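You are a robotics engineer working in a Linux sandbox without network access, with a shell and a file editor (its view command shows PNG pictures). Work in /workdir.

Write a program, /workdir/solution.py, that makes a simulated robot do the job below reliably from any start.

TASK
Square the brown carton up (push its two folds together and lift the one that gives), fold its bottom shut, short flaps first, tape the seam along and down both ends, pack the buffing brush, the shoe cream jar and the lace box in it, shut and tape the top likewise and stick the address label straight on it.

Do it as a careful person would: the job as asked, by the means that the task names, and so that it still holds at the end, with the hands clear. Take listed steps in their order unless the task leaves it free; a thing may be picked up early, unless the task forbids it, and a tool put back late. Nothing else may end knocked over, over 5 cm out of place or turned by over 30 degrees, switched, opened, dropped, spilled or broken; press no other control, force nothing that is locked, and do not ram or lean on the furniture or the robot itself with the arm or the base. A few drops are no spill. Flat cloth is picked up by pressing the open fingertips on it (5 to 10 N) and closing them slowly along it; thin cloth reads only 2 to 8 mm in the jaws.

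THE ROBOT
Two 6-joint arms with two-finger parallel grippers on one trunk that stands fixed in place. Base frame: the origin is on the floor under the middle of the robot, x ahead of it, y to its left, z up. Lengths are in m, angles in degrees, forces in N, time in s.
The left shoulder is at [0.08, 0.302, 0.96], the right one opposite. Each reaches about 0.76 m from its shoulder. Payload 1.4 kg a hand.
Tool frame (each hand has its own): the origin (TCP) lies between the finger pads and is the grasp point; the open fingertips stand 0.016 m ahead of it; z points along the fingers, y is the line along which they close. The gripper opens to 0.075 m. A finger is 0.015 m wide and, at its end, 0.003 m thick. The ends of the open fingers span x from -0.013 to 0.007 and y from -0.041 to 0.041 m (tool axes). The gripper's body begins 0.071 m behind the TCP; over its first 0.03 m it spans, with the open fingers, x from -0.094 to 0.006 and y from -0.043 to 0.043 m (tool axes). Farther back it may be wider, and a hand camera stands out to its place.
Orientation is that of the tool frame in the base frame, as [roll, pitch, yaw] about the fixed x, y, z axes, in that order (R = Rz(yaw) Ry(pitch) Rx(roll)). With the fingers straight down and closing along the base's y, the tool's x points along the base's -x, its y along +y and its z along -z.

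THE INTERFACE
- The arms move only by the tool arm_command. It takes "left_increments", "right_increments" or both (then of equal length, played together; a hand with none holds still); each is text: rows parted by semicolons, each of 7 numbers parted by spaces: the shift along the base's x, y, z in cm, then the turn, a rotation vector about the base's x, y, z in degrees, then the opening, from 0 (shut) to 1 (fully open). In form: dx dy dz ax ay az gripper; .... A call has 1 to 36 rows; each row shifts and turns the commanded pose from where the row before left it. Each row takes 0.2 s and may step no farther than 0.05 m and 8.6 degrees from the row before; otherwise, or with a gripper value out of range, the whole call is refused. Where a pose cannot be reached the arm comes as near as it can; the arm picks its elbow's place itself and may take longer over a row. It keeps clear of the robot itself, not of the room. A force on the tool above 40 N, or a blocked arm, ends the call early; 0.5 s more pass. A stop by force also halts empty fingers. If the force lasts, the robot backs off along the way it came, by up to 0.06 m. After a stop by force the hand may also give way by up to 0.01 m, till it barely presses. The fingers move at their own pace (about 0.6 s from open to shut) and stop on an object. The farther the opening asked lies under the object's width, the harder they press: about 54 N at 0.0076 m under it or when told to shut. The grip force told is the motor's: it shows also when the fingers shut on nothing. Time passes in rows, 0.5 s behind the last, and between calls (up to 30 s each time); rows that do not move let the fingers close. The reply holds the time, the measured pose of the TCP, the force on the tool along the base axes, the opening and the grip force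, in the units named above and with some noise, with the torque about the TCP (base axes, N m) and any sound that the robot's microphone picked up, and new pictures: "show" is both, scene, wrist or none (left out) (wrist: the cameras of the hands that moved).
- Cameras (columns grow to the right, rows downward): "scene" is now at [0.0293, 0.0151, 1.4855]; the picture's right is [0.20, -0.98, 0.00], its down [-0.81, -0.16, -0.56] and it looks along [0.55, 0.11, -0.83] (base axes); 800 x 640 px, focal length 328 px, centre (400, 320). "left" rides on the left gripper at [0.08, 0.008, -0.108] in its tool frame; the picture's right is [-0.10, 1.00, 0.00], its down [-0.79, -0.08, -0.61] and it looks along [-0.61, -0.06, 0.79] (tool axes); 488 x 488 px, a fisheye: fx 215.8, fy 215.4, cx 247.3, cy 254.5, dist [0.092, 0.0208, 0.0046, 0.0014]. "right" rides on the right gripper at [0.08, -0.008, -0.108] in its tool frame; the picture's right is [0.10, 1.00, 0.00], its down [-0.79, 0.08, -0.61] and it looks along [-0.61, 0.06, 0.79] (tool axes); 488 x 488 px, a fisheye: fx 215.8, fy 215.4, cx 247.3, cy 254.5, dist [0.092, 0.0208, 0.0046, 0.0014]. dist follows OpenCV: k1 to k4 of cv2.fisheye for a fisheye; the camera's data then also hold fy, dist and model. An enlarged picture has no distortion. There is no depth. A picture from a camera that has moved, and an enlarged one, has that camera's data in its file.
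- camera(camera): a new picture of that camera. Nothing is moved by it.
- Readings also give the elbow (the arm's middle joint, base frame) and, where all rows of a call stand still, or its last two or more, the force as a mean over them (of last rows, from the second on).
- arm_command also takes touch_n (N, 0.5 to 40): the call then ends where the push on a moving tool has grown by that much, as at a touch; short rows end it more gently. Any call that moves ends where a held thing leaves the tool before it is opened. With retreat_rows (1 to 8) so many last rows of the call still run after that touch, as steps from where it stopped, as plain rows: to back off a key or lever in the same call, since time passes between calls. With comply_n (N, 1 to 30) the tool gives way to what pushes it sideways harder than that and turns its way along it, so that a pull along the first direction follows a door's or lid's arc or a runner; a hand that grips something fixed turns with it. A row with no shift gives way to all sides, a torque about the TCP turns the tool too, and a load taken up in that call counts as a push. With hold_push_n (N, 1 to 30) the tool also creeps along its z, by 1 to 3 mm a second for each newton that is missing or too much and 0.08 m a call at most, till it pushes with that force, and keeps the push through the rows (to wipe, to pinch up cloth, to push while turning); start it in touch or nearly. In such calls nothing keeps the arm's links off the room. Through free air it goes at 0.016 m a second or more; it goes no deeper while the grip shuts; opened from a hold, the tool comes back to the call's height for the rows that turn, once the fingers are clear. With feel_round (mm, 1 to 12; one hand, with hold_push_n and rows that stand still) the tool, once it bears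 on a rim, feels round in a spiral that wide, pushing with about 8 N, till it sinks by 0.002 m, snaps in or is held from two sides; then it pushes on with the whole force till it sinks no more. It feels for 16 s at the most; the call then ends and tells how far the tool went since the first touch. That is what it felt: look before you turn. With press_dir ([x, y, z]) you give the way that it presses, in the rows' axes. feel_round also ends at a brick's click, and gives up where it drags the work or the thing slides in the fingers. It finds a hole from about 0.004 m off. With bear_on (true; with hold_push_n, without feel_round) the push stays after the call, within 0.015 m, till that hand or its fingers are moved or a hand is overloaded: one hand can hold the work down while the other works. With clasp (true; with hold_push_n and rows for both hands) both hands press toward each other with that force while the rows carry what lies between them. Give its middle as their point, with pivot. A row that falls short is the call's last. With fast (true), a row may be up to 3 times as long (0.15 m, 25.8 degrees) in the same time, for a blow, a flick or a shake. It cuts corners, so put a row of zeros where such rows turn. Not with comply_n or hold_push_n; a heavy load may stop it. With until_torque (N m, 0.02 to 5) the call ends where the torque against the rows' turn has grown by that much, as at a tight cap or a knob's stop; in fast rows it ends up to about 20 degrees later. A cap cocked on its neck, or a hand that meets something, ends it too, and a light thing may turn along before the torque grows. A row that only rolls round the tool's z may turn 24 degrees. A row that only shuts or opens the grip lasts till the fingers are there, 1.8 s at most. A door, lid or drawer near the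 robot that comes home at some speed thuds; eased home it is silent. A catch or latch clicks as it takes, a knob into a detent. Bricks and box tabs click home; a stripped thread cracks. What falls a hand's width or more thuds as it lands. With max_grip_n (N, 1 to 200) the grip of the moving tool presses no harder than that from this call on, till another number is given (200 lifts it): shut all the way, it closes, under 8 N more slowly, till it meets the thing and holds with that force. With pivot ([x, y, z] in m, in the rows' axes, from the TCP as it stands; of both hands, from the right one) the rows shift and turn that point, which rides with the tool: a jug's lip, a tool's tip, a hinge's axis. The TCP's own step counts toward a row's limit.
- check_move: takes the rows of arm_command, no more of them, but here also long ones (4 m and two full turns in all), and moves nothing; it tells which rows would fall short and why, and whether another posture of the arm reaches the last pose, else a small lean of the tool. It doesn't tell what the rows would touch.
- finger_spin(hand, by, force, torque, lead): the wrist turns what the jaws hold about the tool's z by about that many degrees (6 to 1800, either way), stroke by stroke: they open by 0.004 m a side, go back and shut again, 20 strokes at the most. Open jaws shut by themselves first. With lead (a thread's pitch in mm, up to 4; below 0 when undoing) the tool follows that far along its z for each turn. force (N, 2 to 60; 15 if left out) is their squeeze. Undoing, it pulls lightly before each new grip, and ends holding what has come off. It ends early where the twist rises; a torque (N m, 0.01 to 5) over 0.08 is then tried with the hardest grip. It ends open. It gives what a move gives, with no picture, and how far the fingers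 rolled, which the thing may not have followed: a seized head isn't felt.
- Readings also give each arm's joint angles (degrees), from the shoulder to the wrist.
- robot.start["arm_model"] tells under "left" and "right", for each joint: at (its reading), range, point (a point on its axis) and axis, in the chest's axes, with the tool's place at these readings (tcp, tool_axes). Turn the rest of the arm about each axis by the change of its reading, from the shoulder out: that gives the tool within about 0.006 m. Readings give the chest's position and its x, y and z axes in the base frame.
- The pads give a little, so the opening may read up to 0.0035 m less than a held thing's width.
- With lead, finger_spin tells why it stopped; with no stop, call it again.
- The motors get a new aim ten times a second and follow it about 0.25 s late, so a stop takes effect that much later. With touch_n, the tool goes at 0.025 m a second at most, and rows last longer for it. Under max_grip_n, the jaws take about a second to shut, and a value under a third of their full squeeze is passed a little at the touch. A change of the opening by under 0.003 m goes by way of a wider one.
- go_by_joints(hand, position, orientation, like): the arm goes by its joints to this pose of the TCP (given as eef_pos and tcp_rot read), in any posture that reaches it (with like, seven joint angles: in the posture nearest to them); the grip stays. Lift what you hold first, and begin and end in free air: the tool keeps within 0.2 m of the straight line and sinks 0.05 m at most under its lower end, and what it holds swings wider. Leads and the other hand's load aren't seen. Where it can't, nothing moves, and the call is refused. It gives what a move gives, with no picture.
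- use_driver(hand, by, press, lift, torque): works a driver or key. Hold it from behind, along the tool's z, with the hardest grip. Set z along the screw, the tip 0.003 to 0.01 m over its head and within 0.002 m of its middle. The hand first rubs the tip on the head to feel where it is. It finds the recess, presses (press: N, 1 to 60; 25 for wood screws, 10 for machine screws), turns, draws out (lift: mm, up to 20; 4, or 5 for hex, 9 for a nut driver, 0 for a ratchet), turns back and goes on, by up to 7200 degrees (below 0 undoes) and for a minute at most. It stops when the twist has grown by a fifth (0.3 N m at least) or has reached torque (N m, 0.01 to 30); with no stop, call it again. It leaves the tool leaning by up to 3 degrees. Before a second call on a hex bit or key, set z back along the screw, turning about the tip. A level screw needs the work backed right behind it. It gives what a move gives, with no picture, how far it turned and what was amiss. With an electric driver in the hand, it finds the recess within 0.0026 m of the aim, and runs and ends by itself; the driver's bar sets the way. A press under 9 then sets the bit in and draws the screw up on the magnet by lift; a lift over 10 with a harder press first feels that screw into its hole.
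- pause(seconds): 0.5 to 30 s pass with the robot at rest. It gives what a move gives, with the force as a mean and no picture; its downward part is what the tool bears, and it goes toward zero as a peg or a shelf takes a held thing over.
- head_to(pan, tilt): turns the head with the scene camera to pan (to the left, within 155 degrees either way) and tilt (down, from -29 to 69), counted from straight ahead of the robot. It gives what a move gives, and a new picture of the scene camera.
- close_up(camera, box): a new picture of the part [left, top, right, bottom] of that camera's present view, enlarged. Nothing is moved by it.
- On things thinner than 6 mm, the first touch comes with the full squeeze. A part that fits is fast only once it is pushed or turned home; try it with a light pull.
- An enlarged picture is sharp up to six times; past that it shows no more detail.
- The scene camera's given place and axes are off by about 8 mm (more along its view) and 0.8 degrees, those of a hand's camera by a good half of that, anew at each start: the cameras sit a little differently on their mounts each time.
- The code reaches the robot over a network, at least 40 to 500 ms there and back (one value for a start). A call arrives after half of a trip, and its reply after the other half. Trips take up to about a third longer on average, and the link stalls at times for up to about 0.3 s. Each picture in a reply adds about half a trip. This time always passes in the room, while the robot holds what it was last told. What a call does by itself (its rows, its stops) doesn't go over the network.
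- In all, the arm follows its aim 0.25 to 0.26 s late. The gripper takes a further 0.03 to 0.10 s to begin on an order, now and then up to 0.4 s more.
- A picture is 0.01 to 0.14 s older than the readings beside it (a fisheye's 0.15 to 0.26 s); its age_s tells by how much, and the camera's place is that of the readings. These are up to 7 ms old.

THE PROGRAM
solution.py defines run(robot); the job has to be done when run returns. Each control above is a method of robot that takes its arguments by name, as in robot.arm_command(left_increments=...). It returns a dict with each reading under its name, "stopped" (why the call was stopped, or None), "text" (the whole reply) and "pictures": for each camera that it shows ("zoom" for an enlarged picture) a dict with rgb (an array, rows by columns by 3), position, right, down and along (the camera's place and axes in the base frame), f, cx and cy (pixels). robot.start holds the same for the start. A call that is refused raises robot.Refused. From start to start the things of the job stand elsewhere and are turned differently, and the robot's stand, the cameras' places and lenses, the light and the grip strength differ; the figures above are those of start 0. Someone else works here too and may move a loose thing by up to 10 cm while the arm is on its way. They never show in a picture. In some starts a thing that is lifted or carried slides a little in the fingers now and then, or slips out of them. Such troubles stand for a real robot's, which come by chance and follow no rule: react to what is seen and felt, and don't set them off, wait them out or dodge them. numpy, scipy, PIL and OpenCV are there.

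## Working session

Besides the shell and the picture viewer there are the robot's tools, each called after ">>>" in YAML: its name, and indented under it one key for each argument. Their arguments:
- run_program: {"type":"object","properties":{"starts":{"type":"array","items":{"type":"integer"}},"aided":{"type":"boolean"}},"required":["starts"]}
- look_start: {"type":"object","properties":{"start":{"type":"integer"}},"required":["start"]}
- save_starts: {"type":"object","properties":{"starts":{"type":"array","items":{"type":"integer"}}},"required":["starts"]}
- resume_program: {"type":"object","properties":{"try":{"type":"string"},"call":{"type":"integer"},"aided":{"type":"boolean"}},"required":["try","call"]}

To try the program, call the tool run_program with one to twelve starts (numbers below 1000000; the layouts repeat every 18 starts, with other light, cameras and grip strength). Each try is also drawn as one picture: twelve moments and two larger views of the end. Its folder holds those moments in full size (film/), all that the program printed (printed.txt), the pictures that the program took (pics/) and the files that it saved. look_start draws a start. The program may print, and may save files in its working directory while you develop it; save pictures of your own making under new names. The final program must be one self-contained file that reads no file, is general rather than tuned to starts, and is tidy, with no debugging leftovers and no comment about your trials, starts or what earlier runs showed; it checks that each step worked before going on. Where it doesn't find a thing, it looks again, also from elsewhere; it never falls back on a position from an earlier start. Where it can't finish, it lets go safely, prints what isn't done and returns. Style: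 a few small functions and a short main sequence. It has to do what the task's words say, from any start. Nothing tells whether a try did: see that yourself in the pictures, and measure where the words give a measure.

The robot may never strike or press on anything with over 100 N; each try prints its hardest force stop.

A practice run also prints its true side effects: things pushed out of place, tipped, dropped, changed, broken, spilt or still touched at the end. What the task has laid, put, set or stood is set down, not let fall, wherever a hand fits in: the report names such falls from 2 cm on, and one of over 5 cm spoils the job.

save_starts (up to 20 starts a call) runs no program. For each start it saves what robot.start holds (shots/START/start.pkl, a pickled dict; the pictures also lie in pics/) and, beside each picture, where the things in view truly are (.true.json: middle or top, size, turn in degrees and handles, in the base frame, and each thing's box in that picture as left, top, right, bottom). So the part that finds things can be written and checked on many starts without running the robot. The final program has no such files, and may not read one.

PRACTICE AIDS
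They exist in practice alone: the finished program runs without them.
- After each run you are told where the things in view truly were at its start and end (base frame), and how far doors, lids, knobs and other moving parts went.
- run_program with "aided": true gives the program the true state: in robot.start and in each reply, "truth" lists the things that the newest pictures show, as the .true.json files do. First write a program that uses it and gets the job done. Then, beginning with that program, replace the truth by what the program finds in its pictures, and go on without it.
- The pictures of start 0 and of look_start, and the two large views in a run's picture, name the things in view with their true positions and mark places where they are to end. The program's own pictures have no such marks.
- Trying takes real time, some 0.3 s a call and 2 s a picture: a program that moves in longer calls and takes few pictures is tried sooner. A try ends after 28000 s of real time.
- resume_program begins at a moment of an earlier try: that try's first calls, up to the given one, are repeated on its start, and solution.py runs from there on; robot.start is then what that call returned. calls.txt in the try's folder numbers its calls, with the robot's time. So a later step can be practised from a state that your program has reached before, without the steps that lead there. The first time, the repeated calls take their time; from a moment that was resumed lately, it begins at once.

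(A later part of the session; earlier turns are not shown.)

View /workdir/v/m.png

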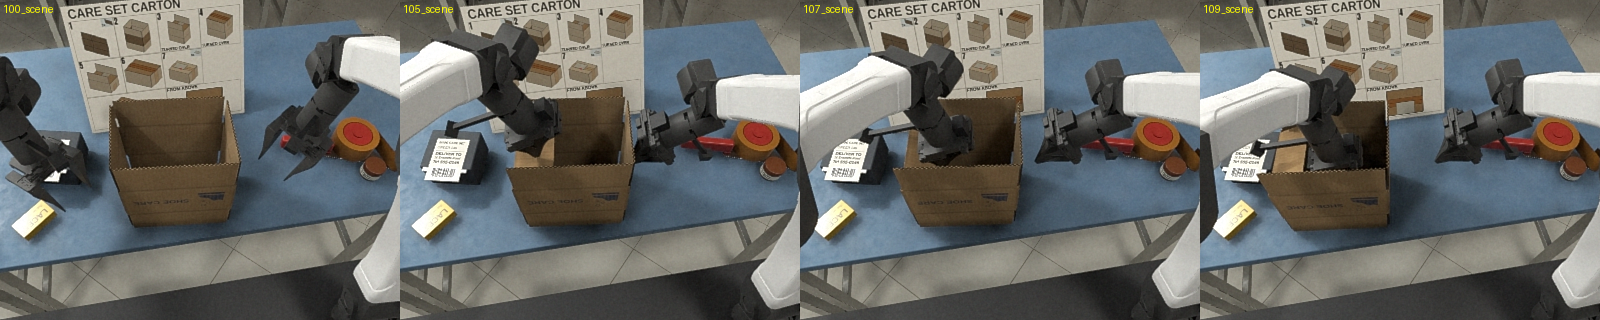

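```bash
cd /workdir; ls; ls dev; ls runs | tail -20; cat dev/lib.py
```

```text
__pycache__
dev
pics
runs
shots
solution.py
start0
v
ba0.py
ba1.py
ba2.py
cal.py
chk.py
fl.py
geo.py
gun.py
kin0.py
lay.py
lay2.py
lf.py
lib.py
lib_old.py
mk.sh
mont.py
rect.py
sq.py
st.py
tp.py
026_start14
027_start14
028_start14
029_start14
030_start14
031_start14
032_start14
033_start14
034_start14
035_start14
036_start14
037_start14
038_start14
039_start14
040_start14
041_start14
041_start21
041_start4
041_start8
042_start14
import numpy as np, cv2
from scipy.spatial.transform import Rotation as Rot
np.set_printoptions(precision=4,suppress=True,linewidth=170)
A=lambda *v: np.array(v if len(v)>1 else v[0],float)
X,Y,Z=np.eye(3)
TABLE=0.74
SIDE={'left':1,'right':-1}
LIM=np.array([[-148,173],[-88,118],[2,175],[-88,88],[2,178],[-118,118.]])
def unit(v):
    v=np.array(v,float); return v/np.linalg.norm(v)
def rot(axis,deg): return Rot.from_rotvec(unit(axis)*np.radians(deg)).as_matrix()
def frame(z,x=None,y=None):
    z=unit(z)
    if x is None: x=np.cross(y,z)
    x=unit(x-z*np.dot(x,z)); return np.column_stack([x,np.cross(z,x),z])
DOWN=frame(-Z,-X)
def ik(hand,p,R):
    s=SIDE[hand]
    w=p-0.1663*R[:,2]-0.044*R[:,0]-A(0.06,0.3*s,0.96)
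    az=np.arctan2(w[1],w[0]); e=A(np.cos(az),np.sin(az),0); n=np.cross(Z,e)
    z=R[:,2]; pitch=np.arctan2(-z[2],z@e); yaw=np.arcsin(np.clip(z@n,-1,1))
    r=w@e-0.02-0.074*np.cos(pitch); h=w[2]+0.074*np.sin(pitch)
    a,b=0.264,np.hypot(0.245,0.06); d=np.hypot(r,h)
    c=(d*d-a*a-b*b)/(2*a*b)
    if abs(c)>1: return None
    bend=np.arccos(c)
    j2=np.arctan2(r,h)-np.arctan2(b*np.sin(bend),a+b*np.cos(bend))
    j4=bend+np.arctan2(0.06,0.245)
    j5=pitch-j2-(j4-np.pi/2)
    down=-(np.sin(pitch)*e+np.cos(pitch)*Z)
    roll=np.arctan2(np.cross(down,R[:,0])@z,down@R[:,0])
    return np.degrees([-s*az,j2,j4,j5,np.pi/2+s*yaw,-s*roll])
def margin(hand,p,R):
    q=ik(hand,p,R)
    if q is None: return -99
    m=np.minimum(q-LIM[:,0],LIM[:,1]-q); m[2]=min(q[2]-22,175-q[2])
    return m.min()
def fk(hand,q):
    s=SIDE[hand]; j1,j2,j4,j5,j6,j7=np.radians(q)
    e=A(np.cos(j1),-s*np.sin(j1),0); n=np.cross(Z,e); up=lambda t: np.sin(t)*e+np.cos(t)*Z
    ahead=up(j2+j4+j5); yaw=s*(j6-np.pi/2)
    w=A(0.06,0.3*s,0.96)+0.02*e+0.264*up(j2)+0.245*up(j2+j4)+0.06*up(j2+j4-np.pi/2)+0.074*ahead
    z=np.cos(yaw)*ahead+np.sin(yaw)*n; x=rot(z,-s*q[5])@up(j2+j4+j5+np.pi/2)
    return w+0.1663*z+0.044*x,frame(z,x)
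def jac(hand,q,at=None):
    """6x6 per radian, for the point 'at' in the tool frame"""
    at=np.zeros(3) if at is None else at
    p,R=fk(hand,q); J=[]
    for d in np.eye(6)*0.01:
        p1,R1=fk(hand,q+d); J.append(np.r_[p1+R1@at-p-R@at,np.radians(ang(R1,R))]/np.radians(0.01))
    return np.array(J).T
def pose_of(r,h): return A(r[h+'_eef_pos']),Rot.from_euler('xyz',r[h+'_tcp_rot'],degrees=True).as_matrix()
def ang(R1,R2): return np.degrees(Rot.from_matrix(R1@R2.T).as_rotvec())
STIFF=A(80,80,80,10,10,10); FRICTION=A(0.25,0.55,0.6,0.45,0.4,0.33)
TIP=A(-0.003,0,0.016)
def turn(R0,R1,t): return Rot.from_rotvec(np.radians(ang(R1,R0))*t).as_matrix()@R0
def to(p=None,R=None,grip=None,push=None,at=None,finger=None):
    return {k:v for k,v in dict(p=p,R=R,grip=grip,push=push,at=at,finger=finger).items() if v is not None}
FLEX=A(0,0.05,0.05,0.6,1.3,1.3)
CAL={k:np.zeros(15) for k in('scene','left','right')}
class Arm:
    def __init__(s,hand,r):
        s.hand=hand; s.at=np.zeros(3); s.finger=0; s.load=None; s.over=False; s.bend=np.zeros(6)
        s.grip=0 if r[hand+'_grip_force']>5 else min(1,r[hand+'_finger_gap']/0.075)
        s.read(r); s.rest()
    def read(s,r):
        s.told=pose_of(r,s.hand); q=ik(s.hand,*s.told); s.joints=np.delete(r[s.hand+'_joint angles'],2) if q is None else q
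        s.qm=s.joints+CAL[s.hand][6:12]+s.bend; s.tcp,s.Rm=s.pose(s.qm); s.force=A(r[s.hand+'_ft_force']); s.gap=r[s.hand+'_finger_gap']
    def pose(s,q): p,R=fk(s.hand,q); return p+CAL[s.hand][12:],R
    def solve(s,tcp,R): return ik(s.hand,tcp-CAL[s.hand][12:],R)
    def rest(s):
        s.cmd=s.told; s.R=s.Rm; s.p=s.now(); s.push=np.zeros(3); s.bias=np.zeros(6); s.way=np.zeros(6); s.q=s.qm
    def point(s): return s.at+Y*s.finger*0.0375*s.grip
    def now(s): return s.tcp+s.Rm@s.point()
    def lag(s): return s.p-s.now()
    def use(s,at=None,finger=None):
        old=s.point()
        if at is not None: s.at=A(at); s.finger=0
        if finger is not None: s.finger=finger
        s.p=s.p+s.R@(s.point()-old)
    def row(s):
        q=s.solve(s.p-s.R@s.point(),s.R)
        if q is None: raise RuntimeError('%s out of reach %s'%(s.hand,s.p))
        s.way=np.where(abs(q-s.q)>0.03,np.sign(q-s.q),s.way); s.q=q
        tau=jac(s.hand,q,s.point())[:3].T@s.push if s.push.any() else np.zeros(6)
        if s.load is not None: tau=tau+jac(s.hand,q,s.load[1])[2]*s.load[0]
        s.bend=-FLEX*tau; qc=q-CAL[s.hand][6:12]-s.bend+s.bias+s.way*FRICTION+np.degrees(tau/STIFF)
        over=np.maximum(LIM[:,0]-qc,qc-LIM[:,1])
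        if over.max()>0 and not s.over: print('!! limit',s.hand,qc.round(),s.p)
        s.over=over.max()>0
        return (*fk(s.hand,np.clip(qc,LIM[:,0]+0.3,LIM[:,1]-0.3)),s.grip)
class Bot:
    def __init__(s,robot):
        s.robot=robot; s.r=robot.start; s.truth={}
        if 'left_eef_pos' not in s.r: s.r=robot.pause(seconds=0.5)
        s.arm={h:Arm(h,s.r) for h in SIDE}; s.L,s.R=s.arm['left'],s.arm['right']; s.note(robot.start)
    def note(s,r):
        for t in r.get('truth',[]) or []: s.truth[t['name'].replace('brown carton ','')]=t
    def go(s,left=None,right=None,v=0.2,w=40,**kw):
        paths={h:([p] if isinstance(p,dict) else p) for h,p in (('left',left),('right',right)) if p is not None}
        rows={h:[] for h in paths}
        for i in range(max(map(len,paths.values()))):
            legs={}; n=1
            for h,path in paths.items():
                a=s.arm[h]; wp=path[i] if i<len(path) else {}
                a.use(wp.get('at'),wp.get('finger'))
                old=dict(p=a.p,R=a.R,grip=a.grip,push=a.push); new={k:wp.get(k,x) for k,x in old.items()}; new['push']=new['push']*np.ones(3)
                legs[h]=old,new
                n=max(n,np.linalg.norm(new['p']-old['p'])/(0.2*v),np.linalg.norm(ang(new['R'],old['R']))/(0.2*w),np.linalg.norm(new['push']-old['push'])/3,abs(new['grip']-old['grip'])*6*abs(a.finger))
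            n=int(np.ceil(n-1e-6))
            for t in np.arange(1,n+1)/n:
                for h,(old,new) in legs.items():
                    a=s.arm[h]; a.R=turn(old['R'],new['R'],t)
                    a.p,a.grip,a.push=(old[k]+(new[k]-old[k])*t for k in('p','grip','push'))
                    rows[h].append(a.row())
        return s.send(rows,**kw)
    def send(s,rows,**kw):
        text={h:[] for h in rows}
        for poses in zip(*rows.values()):
            steps={h:np.r_[100*(p-s.arm[h].cmd[0]),ang(R,s.arm[h].cmd[1])] for h,(p,R,g) in zip(rows,poses)}
            n=int(max(max(np.linalg.norm(d[:3])/4.9,np.linalg.norm(d[3:])/8.5) for d in steps.values()))+1
            for h,(p,R,g) in zip(rows,poses):
                text[h]+=[' '.join('%.4f'%x for x in (*steps[h]/n,g))]*n; s.arm[h].cmd=(p,R)
        for i in range(0,len(next(iter(text.values()))),36):
            s.r=s.robot.arm_command(**{h+'_increments':';'.join(t[i:i+36]) for h,t in text.items()},**kw)
            for a in s.arm.values(): a.read(s.r)
            extra=[l for l in s.r['text'].split('\n') if not l.startswith(('t:','left_','right_','chest','head pan','left joints','right joints','stops so far'))]
            if extra: print('   >> t%.0f'%s.r['t'],str(extra)[:330])
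            if s.r['stopped'] or 'out of reach' in s.r['text']:
                for a in s.arm.values(): a.rest()
                return False
        return True
    def settle(s,*hands,tol=0.0012,n=3):
        for _ in range(n):
            rows={}
            for h in hands:
                a=s.arm[h]
                if np.linalg.norm(a.lag())>tol:
                    e=a.q-a.qm; flip=(abs(e)>0.12)&(e*a.way<0)
                    a.bias=a.bias+0.8*e+np.where(flip,0.6*a.way*FRICTION,0); a.way=np.where(flip,-a.way,a.way); rows[h]=[a.row()]
            if not rows: break
            s.send(rows)
    def rep(s,tag='',hands=SIDE):
        print('%-7s t%.0f'%(tag,s.r['t']),' | '.join('%s %s lag %s %s F %s'%(h[0],s.arm[h].now().round(3),(s.arm[h].lag()*1e3).round(1),ang(s.arm[h].R,s.arm[h].Rm).round(),s.arm[h].force.round()) for h in hands))
    def cam(s,c='scene'):
        r=s.robot.camera(camera=c); s.note(r); s.last=r['pictures'][c]; return s.last
    def zoom(s,c,P,half,pic=None):
        pic=pic or s.cam(c); u,v=project(pic,P); H,W=pic['rgb'].shape[:2]; hv=half*H/W
        u=np.clip(u,half,W-half); v=np.clip(v,hv,H-hv)
        r=s.robot.close_up(camera=c,box=[int(u-half),int(v-hv),int(u+half),int(v+hv)]); s.note(r); return r['pictures']['zoom']
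    def carton(s,tag='',look=True):
        s.truth={k:t for k,t in s.truth.items() if 'now' not in t and k!='brown carton'}
        if look: s.cam()
        T=s.truth; c=T.get('brown carton',{})
        print(tag,'C',c.get('centre'),c.get('yaw'),c.get('tilt'),' '.join('%s:%.0f'%(''.join(w[0] for w in k.replace('back','K').replace(' flap','').split()),t['now']) for k,t in sorted(T.items()) if 'now' in t and (abs(t['now'])>1 or 'wall' in k)))
def project(pic,P):
    d=np.asarray(P,float)-pic['position']; x,y,z=d@pic['right'],d@pic['down'],d@pic['along']
    if 'dist' in pic:
        r=np.hypot(x,y)+1e-12; t=np.arctan2(r,z); k=pic['dist']; td=t*(1+k[0]*t**2+k[1]*t**4+k[2]*t**6+k[3]*t**8)
        return np.stack([pic['cx']+pic['f']*td*x/r,pic['cy']+pic['fy']*td*y/r],-1)
    return np.stack([pic['cx']+pic['f']*x/z,pic['cy']+pic['f']*y/z],-1)


def flat_frame(b):
    b.cam('scene'); w=b.truth['back wall']; a=-A(w['axis']); a[2]=0; a=unit(a); l=np.cross(Z,a); r=A(w['pivot']); r[2]=TABLE
    return r+l*0.37,r,a,l
def shift_thing(b,h,name,xy):
    t=b.truth[name]; c=A(t['centre']); yaw=(t['yaw']+90)%180-90
    p=A(c[0],c[1],TABLE+0.006); q=A(*xy,p[2])
    b.go(**{h:[to(p+Z*0.1,rot(Z,yaw)@DOWN,1,at=TIP),to(p+Z*0.04),to(p)]}); b.go(**{h:to(grip=0)})
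    b.go(**{h:[to(p+Z*0.08),to(q+Z*0.08,DOWN),to(q)]}); b.go(**{h:to(grip=1)}); b.go(**{h:to(q+Z*0.12)})
def resync(b):
    for h,a in b.arm.items():
        b.r=b.robot.go_by_joints(hand=h,position=[float(x) for x in a.told[0]],orientation=[float(x) for x in b.r[h+'_tcp_rot']])
        p,R=a.told; a.read(b.r); a.rest(); a.cmd=(p,R)
def park(b,**kw): b.go(to(A(0.3,0.33,0.97),DOWN,1,at=(0,0,0),push=0),to(A(0.3,-0.33,0.97),DOWN,1,at=(0,0,0),push=0),**kw)
def box_frame(b):
    """centre, long axis (to the left), axis (bottom to top) from the truth"""
    b.carton('box'); T=b.truth
    ws=[k for k in('back wall','left wall','right wall','front wall') if k in T]
    t=T['brown carton inside'] if 'brown carton inside' in T else None
    print({k:(T[k]['centre'],T[k].get('axis')) for k in ws},T.get('inside'))
def travel(b,h,p,R,grip=None,rate=9,**kw):
    a=b.arm[h]; q0,q1=a.q,a.solve(p-R@a.point(),R); rows=[]
    if grip is not None: a.grip=grip
    n=int(abs(q1-q0).max()/rate)+1
    for t in np.arange(1,n+1)/n:
        tcp,a.R=a.pose(q0+(q1-q0)*t); a.p=tcp+a.R@a.point(); rows.append(a.row())
    return b.send({h:rows},**kw)
CAL14=dict(scene=A([0.0011, 0.0007, -0.0094, -0.5238, 0.4463, -1.1016]),left=A([-0.0001, 0.005, 0.0024, 0.1415, -0.1581, -0.0679, 0.0552, 0.5086, 0.279, 2.9422, 1.1947, -6.0476, 0.0155, -0.0066, 0.0021]),right=A([-0.004, -0.0029, 0.0042, -0.154, 0.1618, -0.2078, -0.0222, 1.0205, 0.0302, -2.6403, -0.7302, 2.1214, -0.0075, -0.007, 0.0095]))
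```

```bash
cd /workdir; cat dev/lf.py; cat dev/fl.py; cat dev/mk.sh; cat dev/mont.py
```

```text
def aim(az,el,roll=0): return rot(Z,az)@rot(Y,el)@rot(X,roll)@frame(X,-Z)
def stand_pose(b):
    b.carton('look'); T=b.truth
    p,q=A(T['left wall']['centre']),A(T['right wall']['centre']); d=(p-q)*np.sign(p[1]-q[1]); return (p+q)/2+Z*0.0505,np.degrees(np.arctan2(-d[0],d[1]))
def short(b,h,force=5.5,stop=14):
    c,yaw=stand_pose(b); F=rot(Z,yaw); s=SIDE[h]; o=F@Y*s; H=c-Z*0.004+o*0.1117; g='right' if s>0 else 'left'
    def step(th,N=0,V=0,off=0):
        t=np.radians(th); e=np.cos(t)*Z-o*np.sin(t); n=o*np.cos(t)+Z*np.sin(t)
        return {h:to(H+e*0.052+n*(0.005+off),F@aim(-s*90,np.interp(th,(0,60,120),(35,55,72))),0,at=TIP,push=-n*N-Z*V),
                g:to(c-Z*0.03-o*(0.1157+off*(th<10)+0.015*(th>95)),F@aim(s*90,35),0,at=TIP,push=o*N*max(np.cos(t),0))}
    def go(*steps,**kw): b.go(**{k:[s[k] for s in steps] for k in SIDE},**kw)
    go(step(0,off=0.04),step(0,off=0.012),w=70); b.settle('left','right',n=1); b.rep('by')
    go(step(0),step(5,force,2),step(15,force,2),step(30,3,2.5),step(45,2,3),step(60,1,4),step(75,0,4),step(90,0,4),v=0.05); b.carton('90'); b.rep()
    go(step(105,0,4),step(120,0,5),v=0.05); b.carton('120'); b.rep('',[h])
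    go(step(138,1,7),step(138,2,stop),v=0.05); b.carton('most'); b.rep('',[h])
    go(*[step(t) for t in(138,120,100,80,60)],v=0.08); go(step(50,off=0.03)); b.carton('free')
def pinch(c,yaw,s,th=0,out=0,grip=None,push=0):
    F=rot(Z,yaw); Q=rot(Y,-s*th); R=F@Q@aim(-90,35)
    return to(c+F@(X*s*0.0765+Q@A(0,0.085,0.052))-R[:,2]*out,R,grip,push=-Z*push,at=(0,0,0))
def on_flap(c,yaw,s,th,r,l,off=0):
    return c+rot(Z,yaw)@(X*s*0.0765+rot(Y,-s*th)@A(s*(0.004+off),l,r))
def longs(b,xy,yaw):
    c0,yaw0=stand_pose(b); c=A(*xy,c0[2]); F=rot(Z,yaw); L,R=b.L,b.R
    b.go([pinch(c0,yaw0,1,0,0.05,0.4),pinch(c0,yaw0,1)],to(A(0.35,-0.33,1.0),DOWN,0,at=TIP),w=70); b.settle('left',n=1); b.go(to(grip=0)); b.rep('pinch',['left'])
    b.go([pinch(c0+(c-c0)*t,yaw0+(yaw-yaw0)*t,1) for t in(0.33,0.66,1)],v=0.08,w=20); b.settle('left',n=1)
    b.go(pinch(c,yaw,1,push=3)); stand_pose(b)
    for th in(15,30,45,60): b.go(pinch(c,yaw,1,th,push=8),w=20); b.carton('roll%d'%th); b.rep('',['left'])
    b.zoom('scene',c,90,b.last)
def aim(az,el,roll): return rot(Z,az)@rot(Y,el)@rot(X,roll)@frame(X,-Z)
SIDES=dict(left=('left',Y,0.1117,aim(-64,34,-70),aim(-5,70,0)),right=('right',-Y,0.1117,aim(64,34,70),aim(0,70,0)),
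           far=('left',X,0.0765,aim(-92,35,-75),aim(-85,40,-60)),near=('right',-X,0.0765,aim(10,46,-80),aim(10,46,-80)))
def stand_pose(b):
    b.carton('look'); T=b.truth
    p,q=A(T['left wall']['centre']),A(T['right wall']['centre']); d=(p-q)*np.sign(p[1]-q[1]); return (p+q)/2,np.degrees(np.arctan2(-d[0],d[1]))
def fold(b,side,other,most,force,along=0,keep=False):
    C,yaw=stand_pose(b); F=rot(Z,yaw); zh=C[2]+(0.047 if side in('left','right') else 0.0505); C=C+F@Y*along
    h,o,d,R0,R1=SIDES[side]; o=F@o; H=A(*C[:2],zh)+o*d
    g,_,_,S,_=SIDES[other]; B=A(*C[:2],zh-0.012)-o*(d+0.004)
    def step(th,load=1,off=0,up=0):
        t=np.radians(th); e=np.cos(t)*Z-o*np.sin(t); n=o*np.cos(t)+Z*np.sin(t); N=force*load
        return {h:to(H+e*0.06+n*(0.004+off)+Z*up,F@turn(R0,R1,np.clip((th-30)/60,0,1)),0,at=TIP,push=-n*N*(th<=90)-Z*N*(0.3*max(np.cos(t),0)+(th>90))),
                g:to(B-o*off+Z*up,F@S,0,at=TIP,push=o*N*max(np.cos(t),0))}
    def go(*steps,**kw): b.go(**{k:[s[k] for s in steps] for k in SIDE},**kw)
    first=step(0,0,0.025); first={k:dict(w,p=w['p']+F@Y*SIDE[k]*(0.03 if side in('left','right') else 0.1)) for k,w in first.items()}
    go(first,step(0,0,0.012),w=70); b.settle('left','right',n=1); b.rep('by')
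    go(step(0,0),step(5),step(15),*[step(t) for t in np.arange(30,most+1,15)],v=0.05); b.carton('most'); b.rep()
    if keep: return
    go(*[step(t,0) for t in np.arange(most-15,29,-15)],step(15,0,0.012),v=0.08); go(step(0,0,0.02)); b.carton('free')
def slide(b,xy,yaw1,height,force=8,half=0.092):
    C,yaw0=stand_pose(b)
    def step(t,up,N,drag=0):
        F=rot(Z,yaw0+(yaw1-yaw0)*t); c=A(*(C[:2]+(A(xy)-C[:2])*t),height+up); out={}
        for h,s in SIDE.items():
            way=unit(A(*xy,0)-A(*C[:2],0)+np.radians(yaw1-yaw0)*np.cross(Z,F@Y*s*half))
            out[h]=to(c+F@Y*s*half,F@aim(-s*10-yaw1*0.3,66,0),0,at=TIP,push=(way*0.38*drag-Z)*N)
        return out
    def go(*steps,**kw): b.go(**{k:[s[k] for s in steps] for k in SIDE},**kw)
    go(step(0,0.04,0),step(0,0.02,0),w=70); b.settle('left','right',n=1); go(step(0,0,0),step(0,0,force),v=0.05); b.rep('press'); b.carton('press')
    go(*[step(t,0,force,1) for t in np.linspace(0,1,6)],step(1,0,force),v=0.06); b.rep('slid')
    go(step(1,0.05,0)); b.carton('slid')
def hold(b,along=0.07,force=16):
    C,yaw=stand_pose(b); F=rot(Z,yaw); a,l=F@X,F@Y; zh=C[2]+0.0505; H=A(*C[:2],zh)+l*along+a*0.0765; R=F@aim(-90,45,0)
    f=1 if R[:,1]@a>0 else -1
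    def step(th,N,off=0,grip=0.6):
        t=np.radians(th); e=np.cos(t)*Z-a*np.sin(t); n=a*np.cos(t)+Z*np.sin(t)
        return to(H+e*0.056+n*(0.004+off),R,grip,at=TIP,finger=f,push=-Z*N)
    b.go([dict(step(20,0,0.015),p=step(20,0,0.015)['p']+l*0.07),step(20,0,0.01)],w=70); b.settle('left',n=1); b.rep('by')
    b.go([step(30,0),step(45,2),step(60,4),step(75,6),step(90,8),step(90,force)],v=0.05); b.carton('held'); b.rep()
    b.go(right=[to(b.R.now()+Z*0.03-a*0.02,push=0),to(b.R.now()+Z*0.06-a*0.04-l*0.12)],v=0.08); b.carton('alone'); b.rep()
    b.zoom('scene',A(*C[:2],zh),90,b.last)
def overbend(b,side,most=150):
    C,yaw=stand_pose(b); F=rot(Z,yaw); zh=C[2]+0.047; s=SIDE[side]
    def step(th,N=0,off=0):
        o=F@Y*s; t=np.radians(th); e=np.cos(t)*Z-o*np.sin(t); n=o*np.cos(t)+Z*np.sin(t)
        return to(A(*C[:2],zh)+o*0.1117+e*0.06+n*(0.004+off),F@aim(s*np.interp(th,(120,160),(-5,35)),70,s*np.interp(th,(120,160),(0,35))),0,at=TIP,push=-Z*N)
    def go(*steps,**kw): b.go(**{side:list(steps)},**kw)
    go(step(50,0,0.02),step(60),w=70)
    go(*[step(t,4) for t in np.linspace(75,most,5)],v=0.06); b.carton('most')
    go(*[step(t) for t in np.linspace(most,55,5)],v=0.08); go(step(50,0,0.02),to(A(0.3,0.33*s,1.0),DOWN,1,at=(0,0,0)),w=70)
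def move_by_flap(b,xy,yaw1):
    C,yaw=stand_pose(b); top=C[2]+0.0505+0.076
    def at(c,yaw,up=0,grip=None):
        F=rot(Z,yaw); w=to(A(*c[:2],top-0.02+up)+F@A(-0.0765,-0.03-up*0.7,0),F@aim(90,55,0),grip,at=(0,0,0)); print(round(margin('right',w['p'],w['R'])),end=' '); return w
    b.go(right=[at(C,yaw,0.05,0.6),at(C,yaw)],w=70); b.settle('right',n=1); b.go(right=to(grip=0)); b.rep('pinch',['right'])
    b.go(right=[at(C[:2]+(A(xy)-C[:2])*t,yaw+(yaw1-yaw)*t,0.002) for t in(0.33,0.66,1)],v=0.08,w=25); b.settle('right',n=1)
    b.go(right=to(grip=0.5)); b.go(right=at(xy,yaw1,0.05)); b.carton('moved')
#!/bin/bash
# builds solution.py from the library and an experiment read from stdin
cat /workdir/dev/lib.py - > /workdir/solution.py; python3 -m py_compile /workdir/solution.py
import sys,glob,re
from PIL import Image,ImageDraw
# mont.py RUN pattern cols width [from] [to]; scene pictures are cropped to the work area
run=sorted(glob.glob('/workdir/runs/%s*'%sys.argv[1]))[-1] if sys.argv[1]!='-' else sorted(glob.glob('/workdir/runs/*'),key=lambda s:int(s.split('/')[-1].split('_')[0]))[-1]
fs=sorted((f for f in glob.glob(run+'/pics/*.png') if re.search(sys.argv[2],f.split('/')[-1])),key=lambda f:int(f.split('/')[-1].split('_')[0]))
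cols=int(sys.argv[3]);w=int(sys.argv[4])
a=int(sys.argv[5]) if len(sys.argv)>5 else 0; b=int(sys.argv[6]) if len(sys.argv)>6 else None
fs=fs[a:b]
ims=[Image.open(f).convert('RGB') for f in fs]; ims=[i.crop((200,130,600,450)) if 'scene' in f else i for i,f in zip(ims,fs)]
ims=[i.resize((w,i.height*w//i.width),Image.LANCZOS) for i in ims]
h=max(i.height for i in ims)
M=Image.new('RGB',(cols*w,h*((len(ims)+cols-1)//cols)))
for i,(im,f) in enumerate(zip(ims,fs)):
    ImageDraw.Draw(im).text((3,3),f.split('/')[-1][:-4],fill=(255,255,0)); M.paste(im,((i%cols)*w,(i//cols)*h))
M.save('/workdir/v/m.png'); print(run,len(fs),M.size)
```

```bash
cd /workdir; cat dev/sq.py; cat dev/gun.py; cat dev/tp.py; cat dev/cal.py; sed -n '/^def longs/,$p' runs/038_start14/solution.py
```

```text
def crack(b,hR=0.0088,force=24,dx=-0.01):
    L,R=b.L,b.R; fl,fr,a,l=flat_frame(b); fl=fl+a*dx; fr=fr+a*dx
    RL,RR=rot(a,-38)@frame(-Z,-a),rot(a,20)@frame(-Z,-a)
    pl,pr=fl+l*0.009,fr-l*0.012
    b.go([to(pl+Z*0.09,RL,1,at=TIP,finger=1),to(pl+Z*0.025)],[to(pr+Z*0.09,RR,1,at=TIP,finger=-1),to(pr+Z*0.02)]); b.settle('left','right',n=1)
    b.go(to(pl-Z*0.005),to(pr-Z*0.012),v=0.04)
    z0=R.now()[2]; pl=L.now()
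    b.go(to(pl,push=-Z*6),to(A(*pr[:2],z0+hR)),v=0.05); b.settle('right',tol=0.0008)
    b.go(right=to(R.p+l*0.045),v=0.03)
    b.go(to(L.now(),push=-Z*6-l*(force-6)),to(R.now(),push=l*force))
    s0=np.linalg.norm(L.now()-R.now())
    b.go(right=to(R.now()+Z*0.045+l*0.006),v=0.03)
    shrink=s0-np.linalg.norm(L.now()-R.now()); b.carton('shrink %.1f'%(shrink*1e3))
    return a,l,z0
def swing(b,a,l,z0,end=145):
    L,R=b.L,b.R; t=R.now(); th0=np.arcsin((t[2]-z0-0.0037)/0.15); O=t+0.15*(np.cos(th0)*l-np.sin(th0)*Z)
    def arc(th,inward,along):
        th=np.radians(th); e=-np.cos(th)*l+np.sin(th)*Z; tan=np.sin(th)*l+np.cos(th)*Z
        return to(O+0.15*e,push=-e*inward+tan*along)
    b.go(to(push=-Z*6-l*8),arc(27,14,3),v=0.05)
    b.go(to(grip=0))
    b.go([to(push=-Z*6-l*4)],[arc(40,8,3),arc(55,6,3),arc(70,4,3),arc(80,3,3),arc(90,2,2)],v=0.06); b.carton('90'); b.rep()
    b.go(right=to(R.p-Z*0.024,push=l*1.5-Z*4),v=0.04); b.carton('top'); b.rep(); b.zoom('scene',O+Z*0.07+l*0.1,130,b.last)
    b.go(to(L.now()+l*0.03+Z*0.04,push=0),v=0.08); b.go(to(L.p+Z*0.15+l*0.08)); b.carton('left off')
    top=R.now()
    def over(th,slide=0): th=np.radians(th); return to(top+0.15*(-np.cos(th)*l+(np.sin(th)-1)*Z)-l*slide,push=-Z*3)
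    b.go(right=[over(105),over(120)],v=0.06); b.carton('120'); b.rep()
    b.go(right=[over(130,0.025),over(end,0.06)],v=0.06); b.carton('end'); b.rep(); b.zoom('scene',O+Z*0.07+l*0.1,130,b.last)
    b.go(right=[over(130,0.06),over(115,0.06),over(100,0.06)],v=0.06); b.carton('back'); b.rep()
    b.go(right=to(R.p+Z*0.06-l*0.03,push=0),v=0.06); b.carton('free')
    return O
ROLLER=A(0.1415,-0.0505,0.003); GRIP=A(-0.047,-0.018,-0.002); GUN_COM=A(0.02,0,0)
def gun_pose(b):
    t=b.truth['red tape gun']; print('gun',t['centre'],t['yaw'],t['tilt']); return A(t['centre']),rot(Z,t['yaw'])
def grip_frame(flip,tilt):
    g=np.radians(tilt); return frame(A(np.sin(g),0,-np.cos(g)),X*flip)
def gun_R(u,h):
    h=np.radians(h); gx=-(np.cos(h)*u+np.sin(h)*Z); gz=np.cross(Z,u); return np.column_stack([gx,np.cross(gz,gx),gz])
def take_gun(b,flip,tilt,weight=3):
    b.cam(); c,G=gun_pose(b); K=grip_frame(flip,tilt); p=c+G@GRIP; R=b.R
    print('margin',margin('right',p,G@K),margin('right',p+Z*0.07,G@K))
    b.go(right=[to(p+Z*0.07,G@K,0.8,at=(0,0,0)),to(p+Z*0.04)],w=70); b.settle('right',n=1); b.go(right=to(p),v=0.06); b.settle('right',n=1); b.rep('at',['right'])
    b.go(right=to(grip=0)); print('gap',R.gap,b.r['right_grip_force'],b.robot.pause(seconds=0.6)['right_ft_force'])
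    R.load=(weight,K.T@(GUN_COM-GRIP)); return p,G,K
def lay_gun(b,p,G,K):
    b.go(right=[to(p+Z*0.04,G@K,at=(0,0,0)),to(p+Z*0.015)],v=0.1); b.settle('right',n=1); b.rep('over',['right']); b.cam(); gun_pose(b)
    b.R.load=None; b.go(right=to(p),v=0.04); b.rep('laid',['right']); b.go(right=to(grip=0.8)); b.go(right=to(p+Z*0.08),v=0.1)
HALF_L,HALF_W,REACH,SHUT=0.1136,0.0785,0.127,0.055
def box_R(yaw,k): return rot(Z,yaw)@rot(Y,90*k)
def rest_height(R,shut): return TABLE+abs(R[2,2])*HALF_W+max(R[2,0]*(SHUT if shut else REACH),-R[2,0]*REACH)
def tip(b,xy0,yaw0,k,xy1,yaw1,shut=False,turn=1,force=10,spot=(0.01,0,0)):
    def pose(h,t,style,lift=0,out=0,push=0):
        s=SIDE[h]; yaw=yaw0+(yaw1-yaw0)*t; R=box_R(yaw,k+turn*t); phi,iota=style
        C=A(*(A(xy0)+(A(xy1)-A(xy0))*t),rest_height(R,shut)+lift)
        T=box_R(yaw,phi/90+turn*t)@frame(rot(Z,-s*iota)@X,y=-s*Z)
        return to(C+R@(A(spot)+Y*s*(HALF_L+out)),T,0.85,push=-s*R[:,1]*push,at=TIP)
    marks=[(0,0,0.03),(0,0,0),(0.4,0.018,0),(0.7,0.018,0),(1,0.018,0),(1,0,0.03)]
    def score(h,style): return min(margin(h,w['p']-w['R']@TIP,w['R']) for w in (pose(h,m[0],style,*m[1:]) for m in marks))
    style={h:max(((p,i) for p in range(15,60 if turn else 95,5) for i in(35,45,55,65)),key=lambda s:score(h,s)) for h in SIDE}
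    print(style,[round(score(h,style[h])) for h in SIDE])
    def go(*steps,**kw): b.go(*[[pose(h,t,style[h],*rest) for t,*rest in steps] for h in SIDE],**kw)
    go((0,0.07,0.05),(0,0,0.025),w=60); b.settle('left','right',n=1); b.rep('beside')
    go((0,0,0),v=0.04); go((0,0,0,force)); b.rep('clasp')
    go(*[(t,0.018,0,force) for t in np.linspace(0,1,10)],v=0.1,w=30); b.carton('turned'); b.rep()
    go((1,-0.003,0,force),v=0.04); b.carton('down'); b.rep()
    go((1,0,0),(1,0,0.03),v=0.06)
    b.go(*[to(a.p+Z*0.04+(SIDE[h]*Y-X)*0.05,turn_toward(a.R)) for h,a in b.arm.items()]); b.carton('free')
def turn_toward(R): return turn(R,frame(A(0.5,0,-1),-X),0.5)
from scipy.optimize import least_squares
def axes(pic): return np.column_stack([pic['right'],pic['down'],pic['along']])
def bearings(pic,uv):
    x=(uv[...,0]+0.5-pic['cx'])/pic['f']; y=(uv[...,1]+0.5-pic['cy'])/pic.get('fy',pic['f']); r=np.hypot(x,y)+1e-9; t=np.arctan(r)
    if 'dist' in pic:
        t=np.linspace(0,1.4,400); t=np.interp(r,t*np.polyval([*pic['dist'][::-1],1],t*t),t)
    return np.stack([np.sin(t)*x/r,np.sin(t)*y/r,np.cos(t)],-1)
def features(pic):
    g=cv2.cvtColor(pic['rgb'],cv2.COLOR_RGB2GRAY); mask=None
    if 'dist' in pic:
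        mask=cv2.circle(np.zeros_like(g),(247,254),262,255,-1); cv2.fillPoly(mask,[np.array([(170,205),(200,205),(205,345),(300,345),(300,205),(340,205),(430,300),(430,488),(70,488),(70,300)])],0)
    kp,d=cv2.SIFT_create(1500,contrastThreshold=0.015,enable_precise_upscale=True).detectAndCompute(g,mask)
    return bearings(pic,np.array([k.pt for k in kp])),np.sqrt(d/d.sum(1,keepdims=True))
def ray_miss(t,b1,b2):
    n1,n2=np.cross(t,b1),np.cross(t,b2)
    return (n1*b2).sum(-1)/np.sqrt((n1**2).sum(-1)+(n2**2).sum(-1)+1e-12)
def matches(views):
    F=[features(pic) for _,_,pic in views]; out=[]
    for i,(name,_,P) in enumerate(views):
        for j,(_,_,Q) in enumerate(views[:i]):
            S=F[i][1]@F[j][1].T; k=S.argmax(1); rows=np.arange(len(k)); best=S[rows,k]; mutual=S.argmax(0)[k]==rows
            S[rows,k]=0; ok=mutual&(1-best<0.64*(1-S.max(1))); b1,b2=F[i][0][ok],F[j][0][k[ok]]
            near=abs(ray_miss(Q['position']-P['position'],b1@axes(P).T,b2@axes(Q).T))<0.2; b1,b2=b1[near],b2[near]
            if name=='scene' or len(b1)<12: continue
            _,good=cv2.findEssentialMat(b1[:,:2]/b1[:,2:],b2[:,:2]/b2[:,2:],np.eye(3),cv2.RANSAC,0.999,0.006)
            if good is not None and good.sum()>=12: out+=[(i,j,*u,*v) for u,v,g in zip(b1,b2,good) if g]
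    return np.array(out)
def true_camera(cal,name,q,pic):
    x=cal[name]; p,R=A(pic['position']),axes(pic)
    if name!='scene':
        p0,R0=fk(name,q); p1,R1=fk(name,q+x[6:12]); p,R=p1+x[12:]+R1@R0.T@(p-p0),R1@R0.T@R
    return p+R@x[:3],R@Rot.from_rotvec(x[3:6],degrees=True).as_matrix()
def solve_cal(views,M):
    I,J=M[:,:2].astype(int).T
    spread=np.r_[[0.008]*3,[0.8]*3,np.tile([0.004]*3+[0.4]*3+[0.5,0.5,0.5,3,3,4]+[0.012,0.012,0.006],2)]
    def named(x): return dict(zip(('scene','left','right'),np.split(x*spread,[6,21])))
    def miss(x):
        P,R=map(np.array,zip(*(true_camera(named(x),*v) for v in views)))
        return ray_miss(P[J]-P[I],np.einsum('nij,nj->ni',R[I],M[:,2:5]),np.einsum('nij,nj->ni',R[J],M[:,5:]))
    x=np.zeros(36)
    for s in(0.05,0.015,0.005,0.0025):
        def cost(x): r=miss(x)/s; return np.r_[0.5*np.sign(r)*np.sqrt(np.log1p(r*r)),x]
        x=least_squares(cost,x,max_nfev=10,ftol=1e-4).x
    return named(x),abs(miss(x))
def longs(b,xy,yaw):
    c0,yaw0=stand_pose(b); c=A(*xy,c0[2]); F=rot(Z,yaw); L,R=b.L,b.R
    b.go([pinch(c0,yaw0,1,0,0.07,0.5),pinch(c0,yaw0,1)],w=70); b.settle('left',n=1); b.go(to(grip=0)); b.rep('pinch',['left'])
    b.go([pinch(c0+(c-c0)*t,yaw0+(yaw-yaw0)*t,1) for t in(0.33,0.66,1)],v=0.08,w=20); b.settle('left',n=1)
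    b.go(pinch(c,yaw,1,push=3)); stand_pose(b)
    def heel(up,N=0,back=0): return to(c+F@A(-0.02,0.066-back,up),F@aim(90,49,180),0,at=TIP,push=-Z*N)
    b.go(right=[heel(0.1,0,0.05),heel(0.09),heel(0.04)],w=70); b.settle('right',n=1); b.go(right=[heel(0.02,2),heel(-0.003,5)],v=0.06); b.carton('heel'); b.rep()
    for th in(15,30,42): b.go(pinch(c,yaw,1,th,push=6),w=20); b.carton('roll%d'%th); b.rep()
    b.zoom('scene',c,90,b.last)
    b.go(right=[heel(0.03),heel(0.09),heel(0.1,0,0.1)],v=0.1); b.go(pinch(c,yaw,1,60,push=6),w=20); b.carton('roll60'); b.rep()
    def press(th,N=0,off=0): return to(on_flap(c,yaw,1,th,0.042,-0.06,off),F@aim(40,62,40),0,at=TIP,push=-Z*N)
    b.go(right=[press(50,0,0.04),press(55,0,0.01)],w=70); b.settle('right',n=1); b.go(right=press(60,5),v=0.05); b.carton('press'); b.rep()
    b.go(pinch(c,yaw,1,60,0,0.15)); b.go(pinch(c,yaw,1,60,0.05),v=0.08); b.carton('let go')
    b.go(right=[press(75,8),press(90,12)],v=0.05); b.carton('far'); b.rep()
    b.go([pinch(c,yaw,1,30,0.09,0.5),pinch(c,yaw,-1,0,0.07),pinch(c,yaw,-1)],w=70); b.settle('left',n=1); b.go(to(grip=0))
    for th in(15,35,55): b.go(pinch(c,yaw,-1,th,push=4),w=20); b.carton('roll%d'%th); b.rep()
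    b.go([pinch(c,yaw,-1,th) for th in(40,20)],w=30); b.go(to(grip=0.4)); b.go(pinch(c,yaw,-1,20,0.07),v=0.1); b.carton('let go')
    T=F@aim(-90,45); f=-1 if T[:,1]@F@X>0 else 1
    def hook(th,N=0,off=0,l=0.085): return to(on_flap(c,yaw,-1,th,0.054,l,off),T,0.6,at=TIP,finger=f,push=-Z*N)
    b.go([hook(5,0,0.015,0.15),hook(5,0,0.015)],w=70); b.settle('left',n=1); b.rep('by')
    b.go([hook(20),hook(30,1),hook(45,3),hook(60,5),hook(75,6),hook(90,8),hook(90,18)],v=0.05); b.carton('held'); b.rep()
    b.go(right=[press(90),press(90,0,0.08),to(A(0.35,-0.33,1.0),DOWN,1,at=(0,0,0))],w=70); b.carton('alone'); b.rep(); b.zoom('scene',c,90,b.last)
def run(robot):
    b=Bot(robot); resync(b); longs(b,(0.43,-0.06),27)
```

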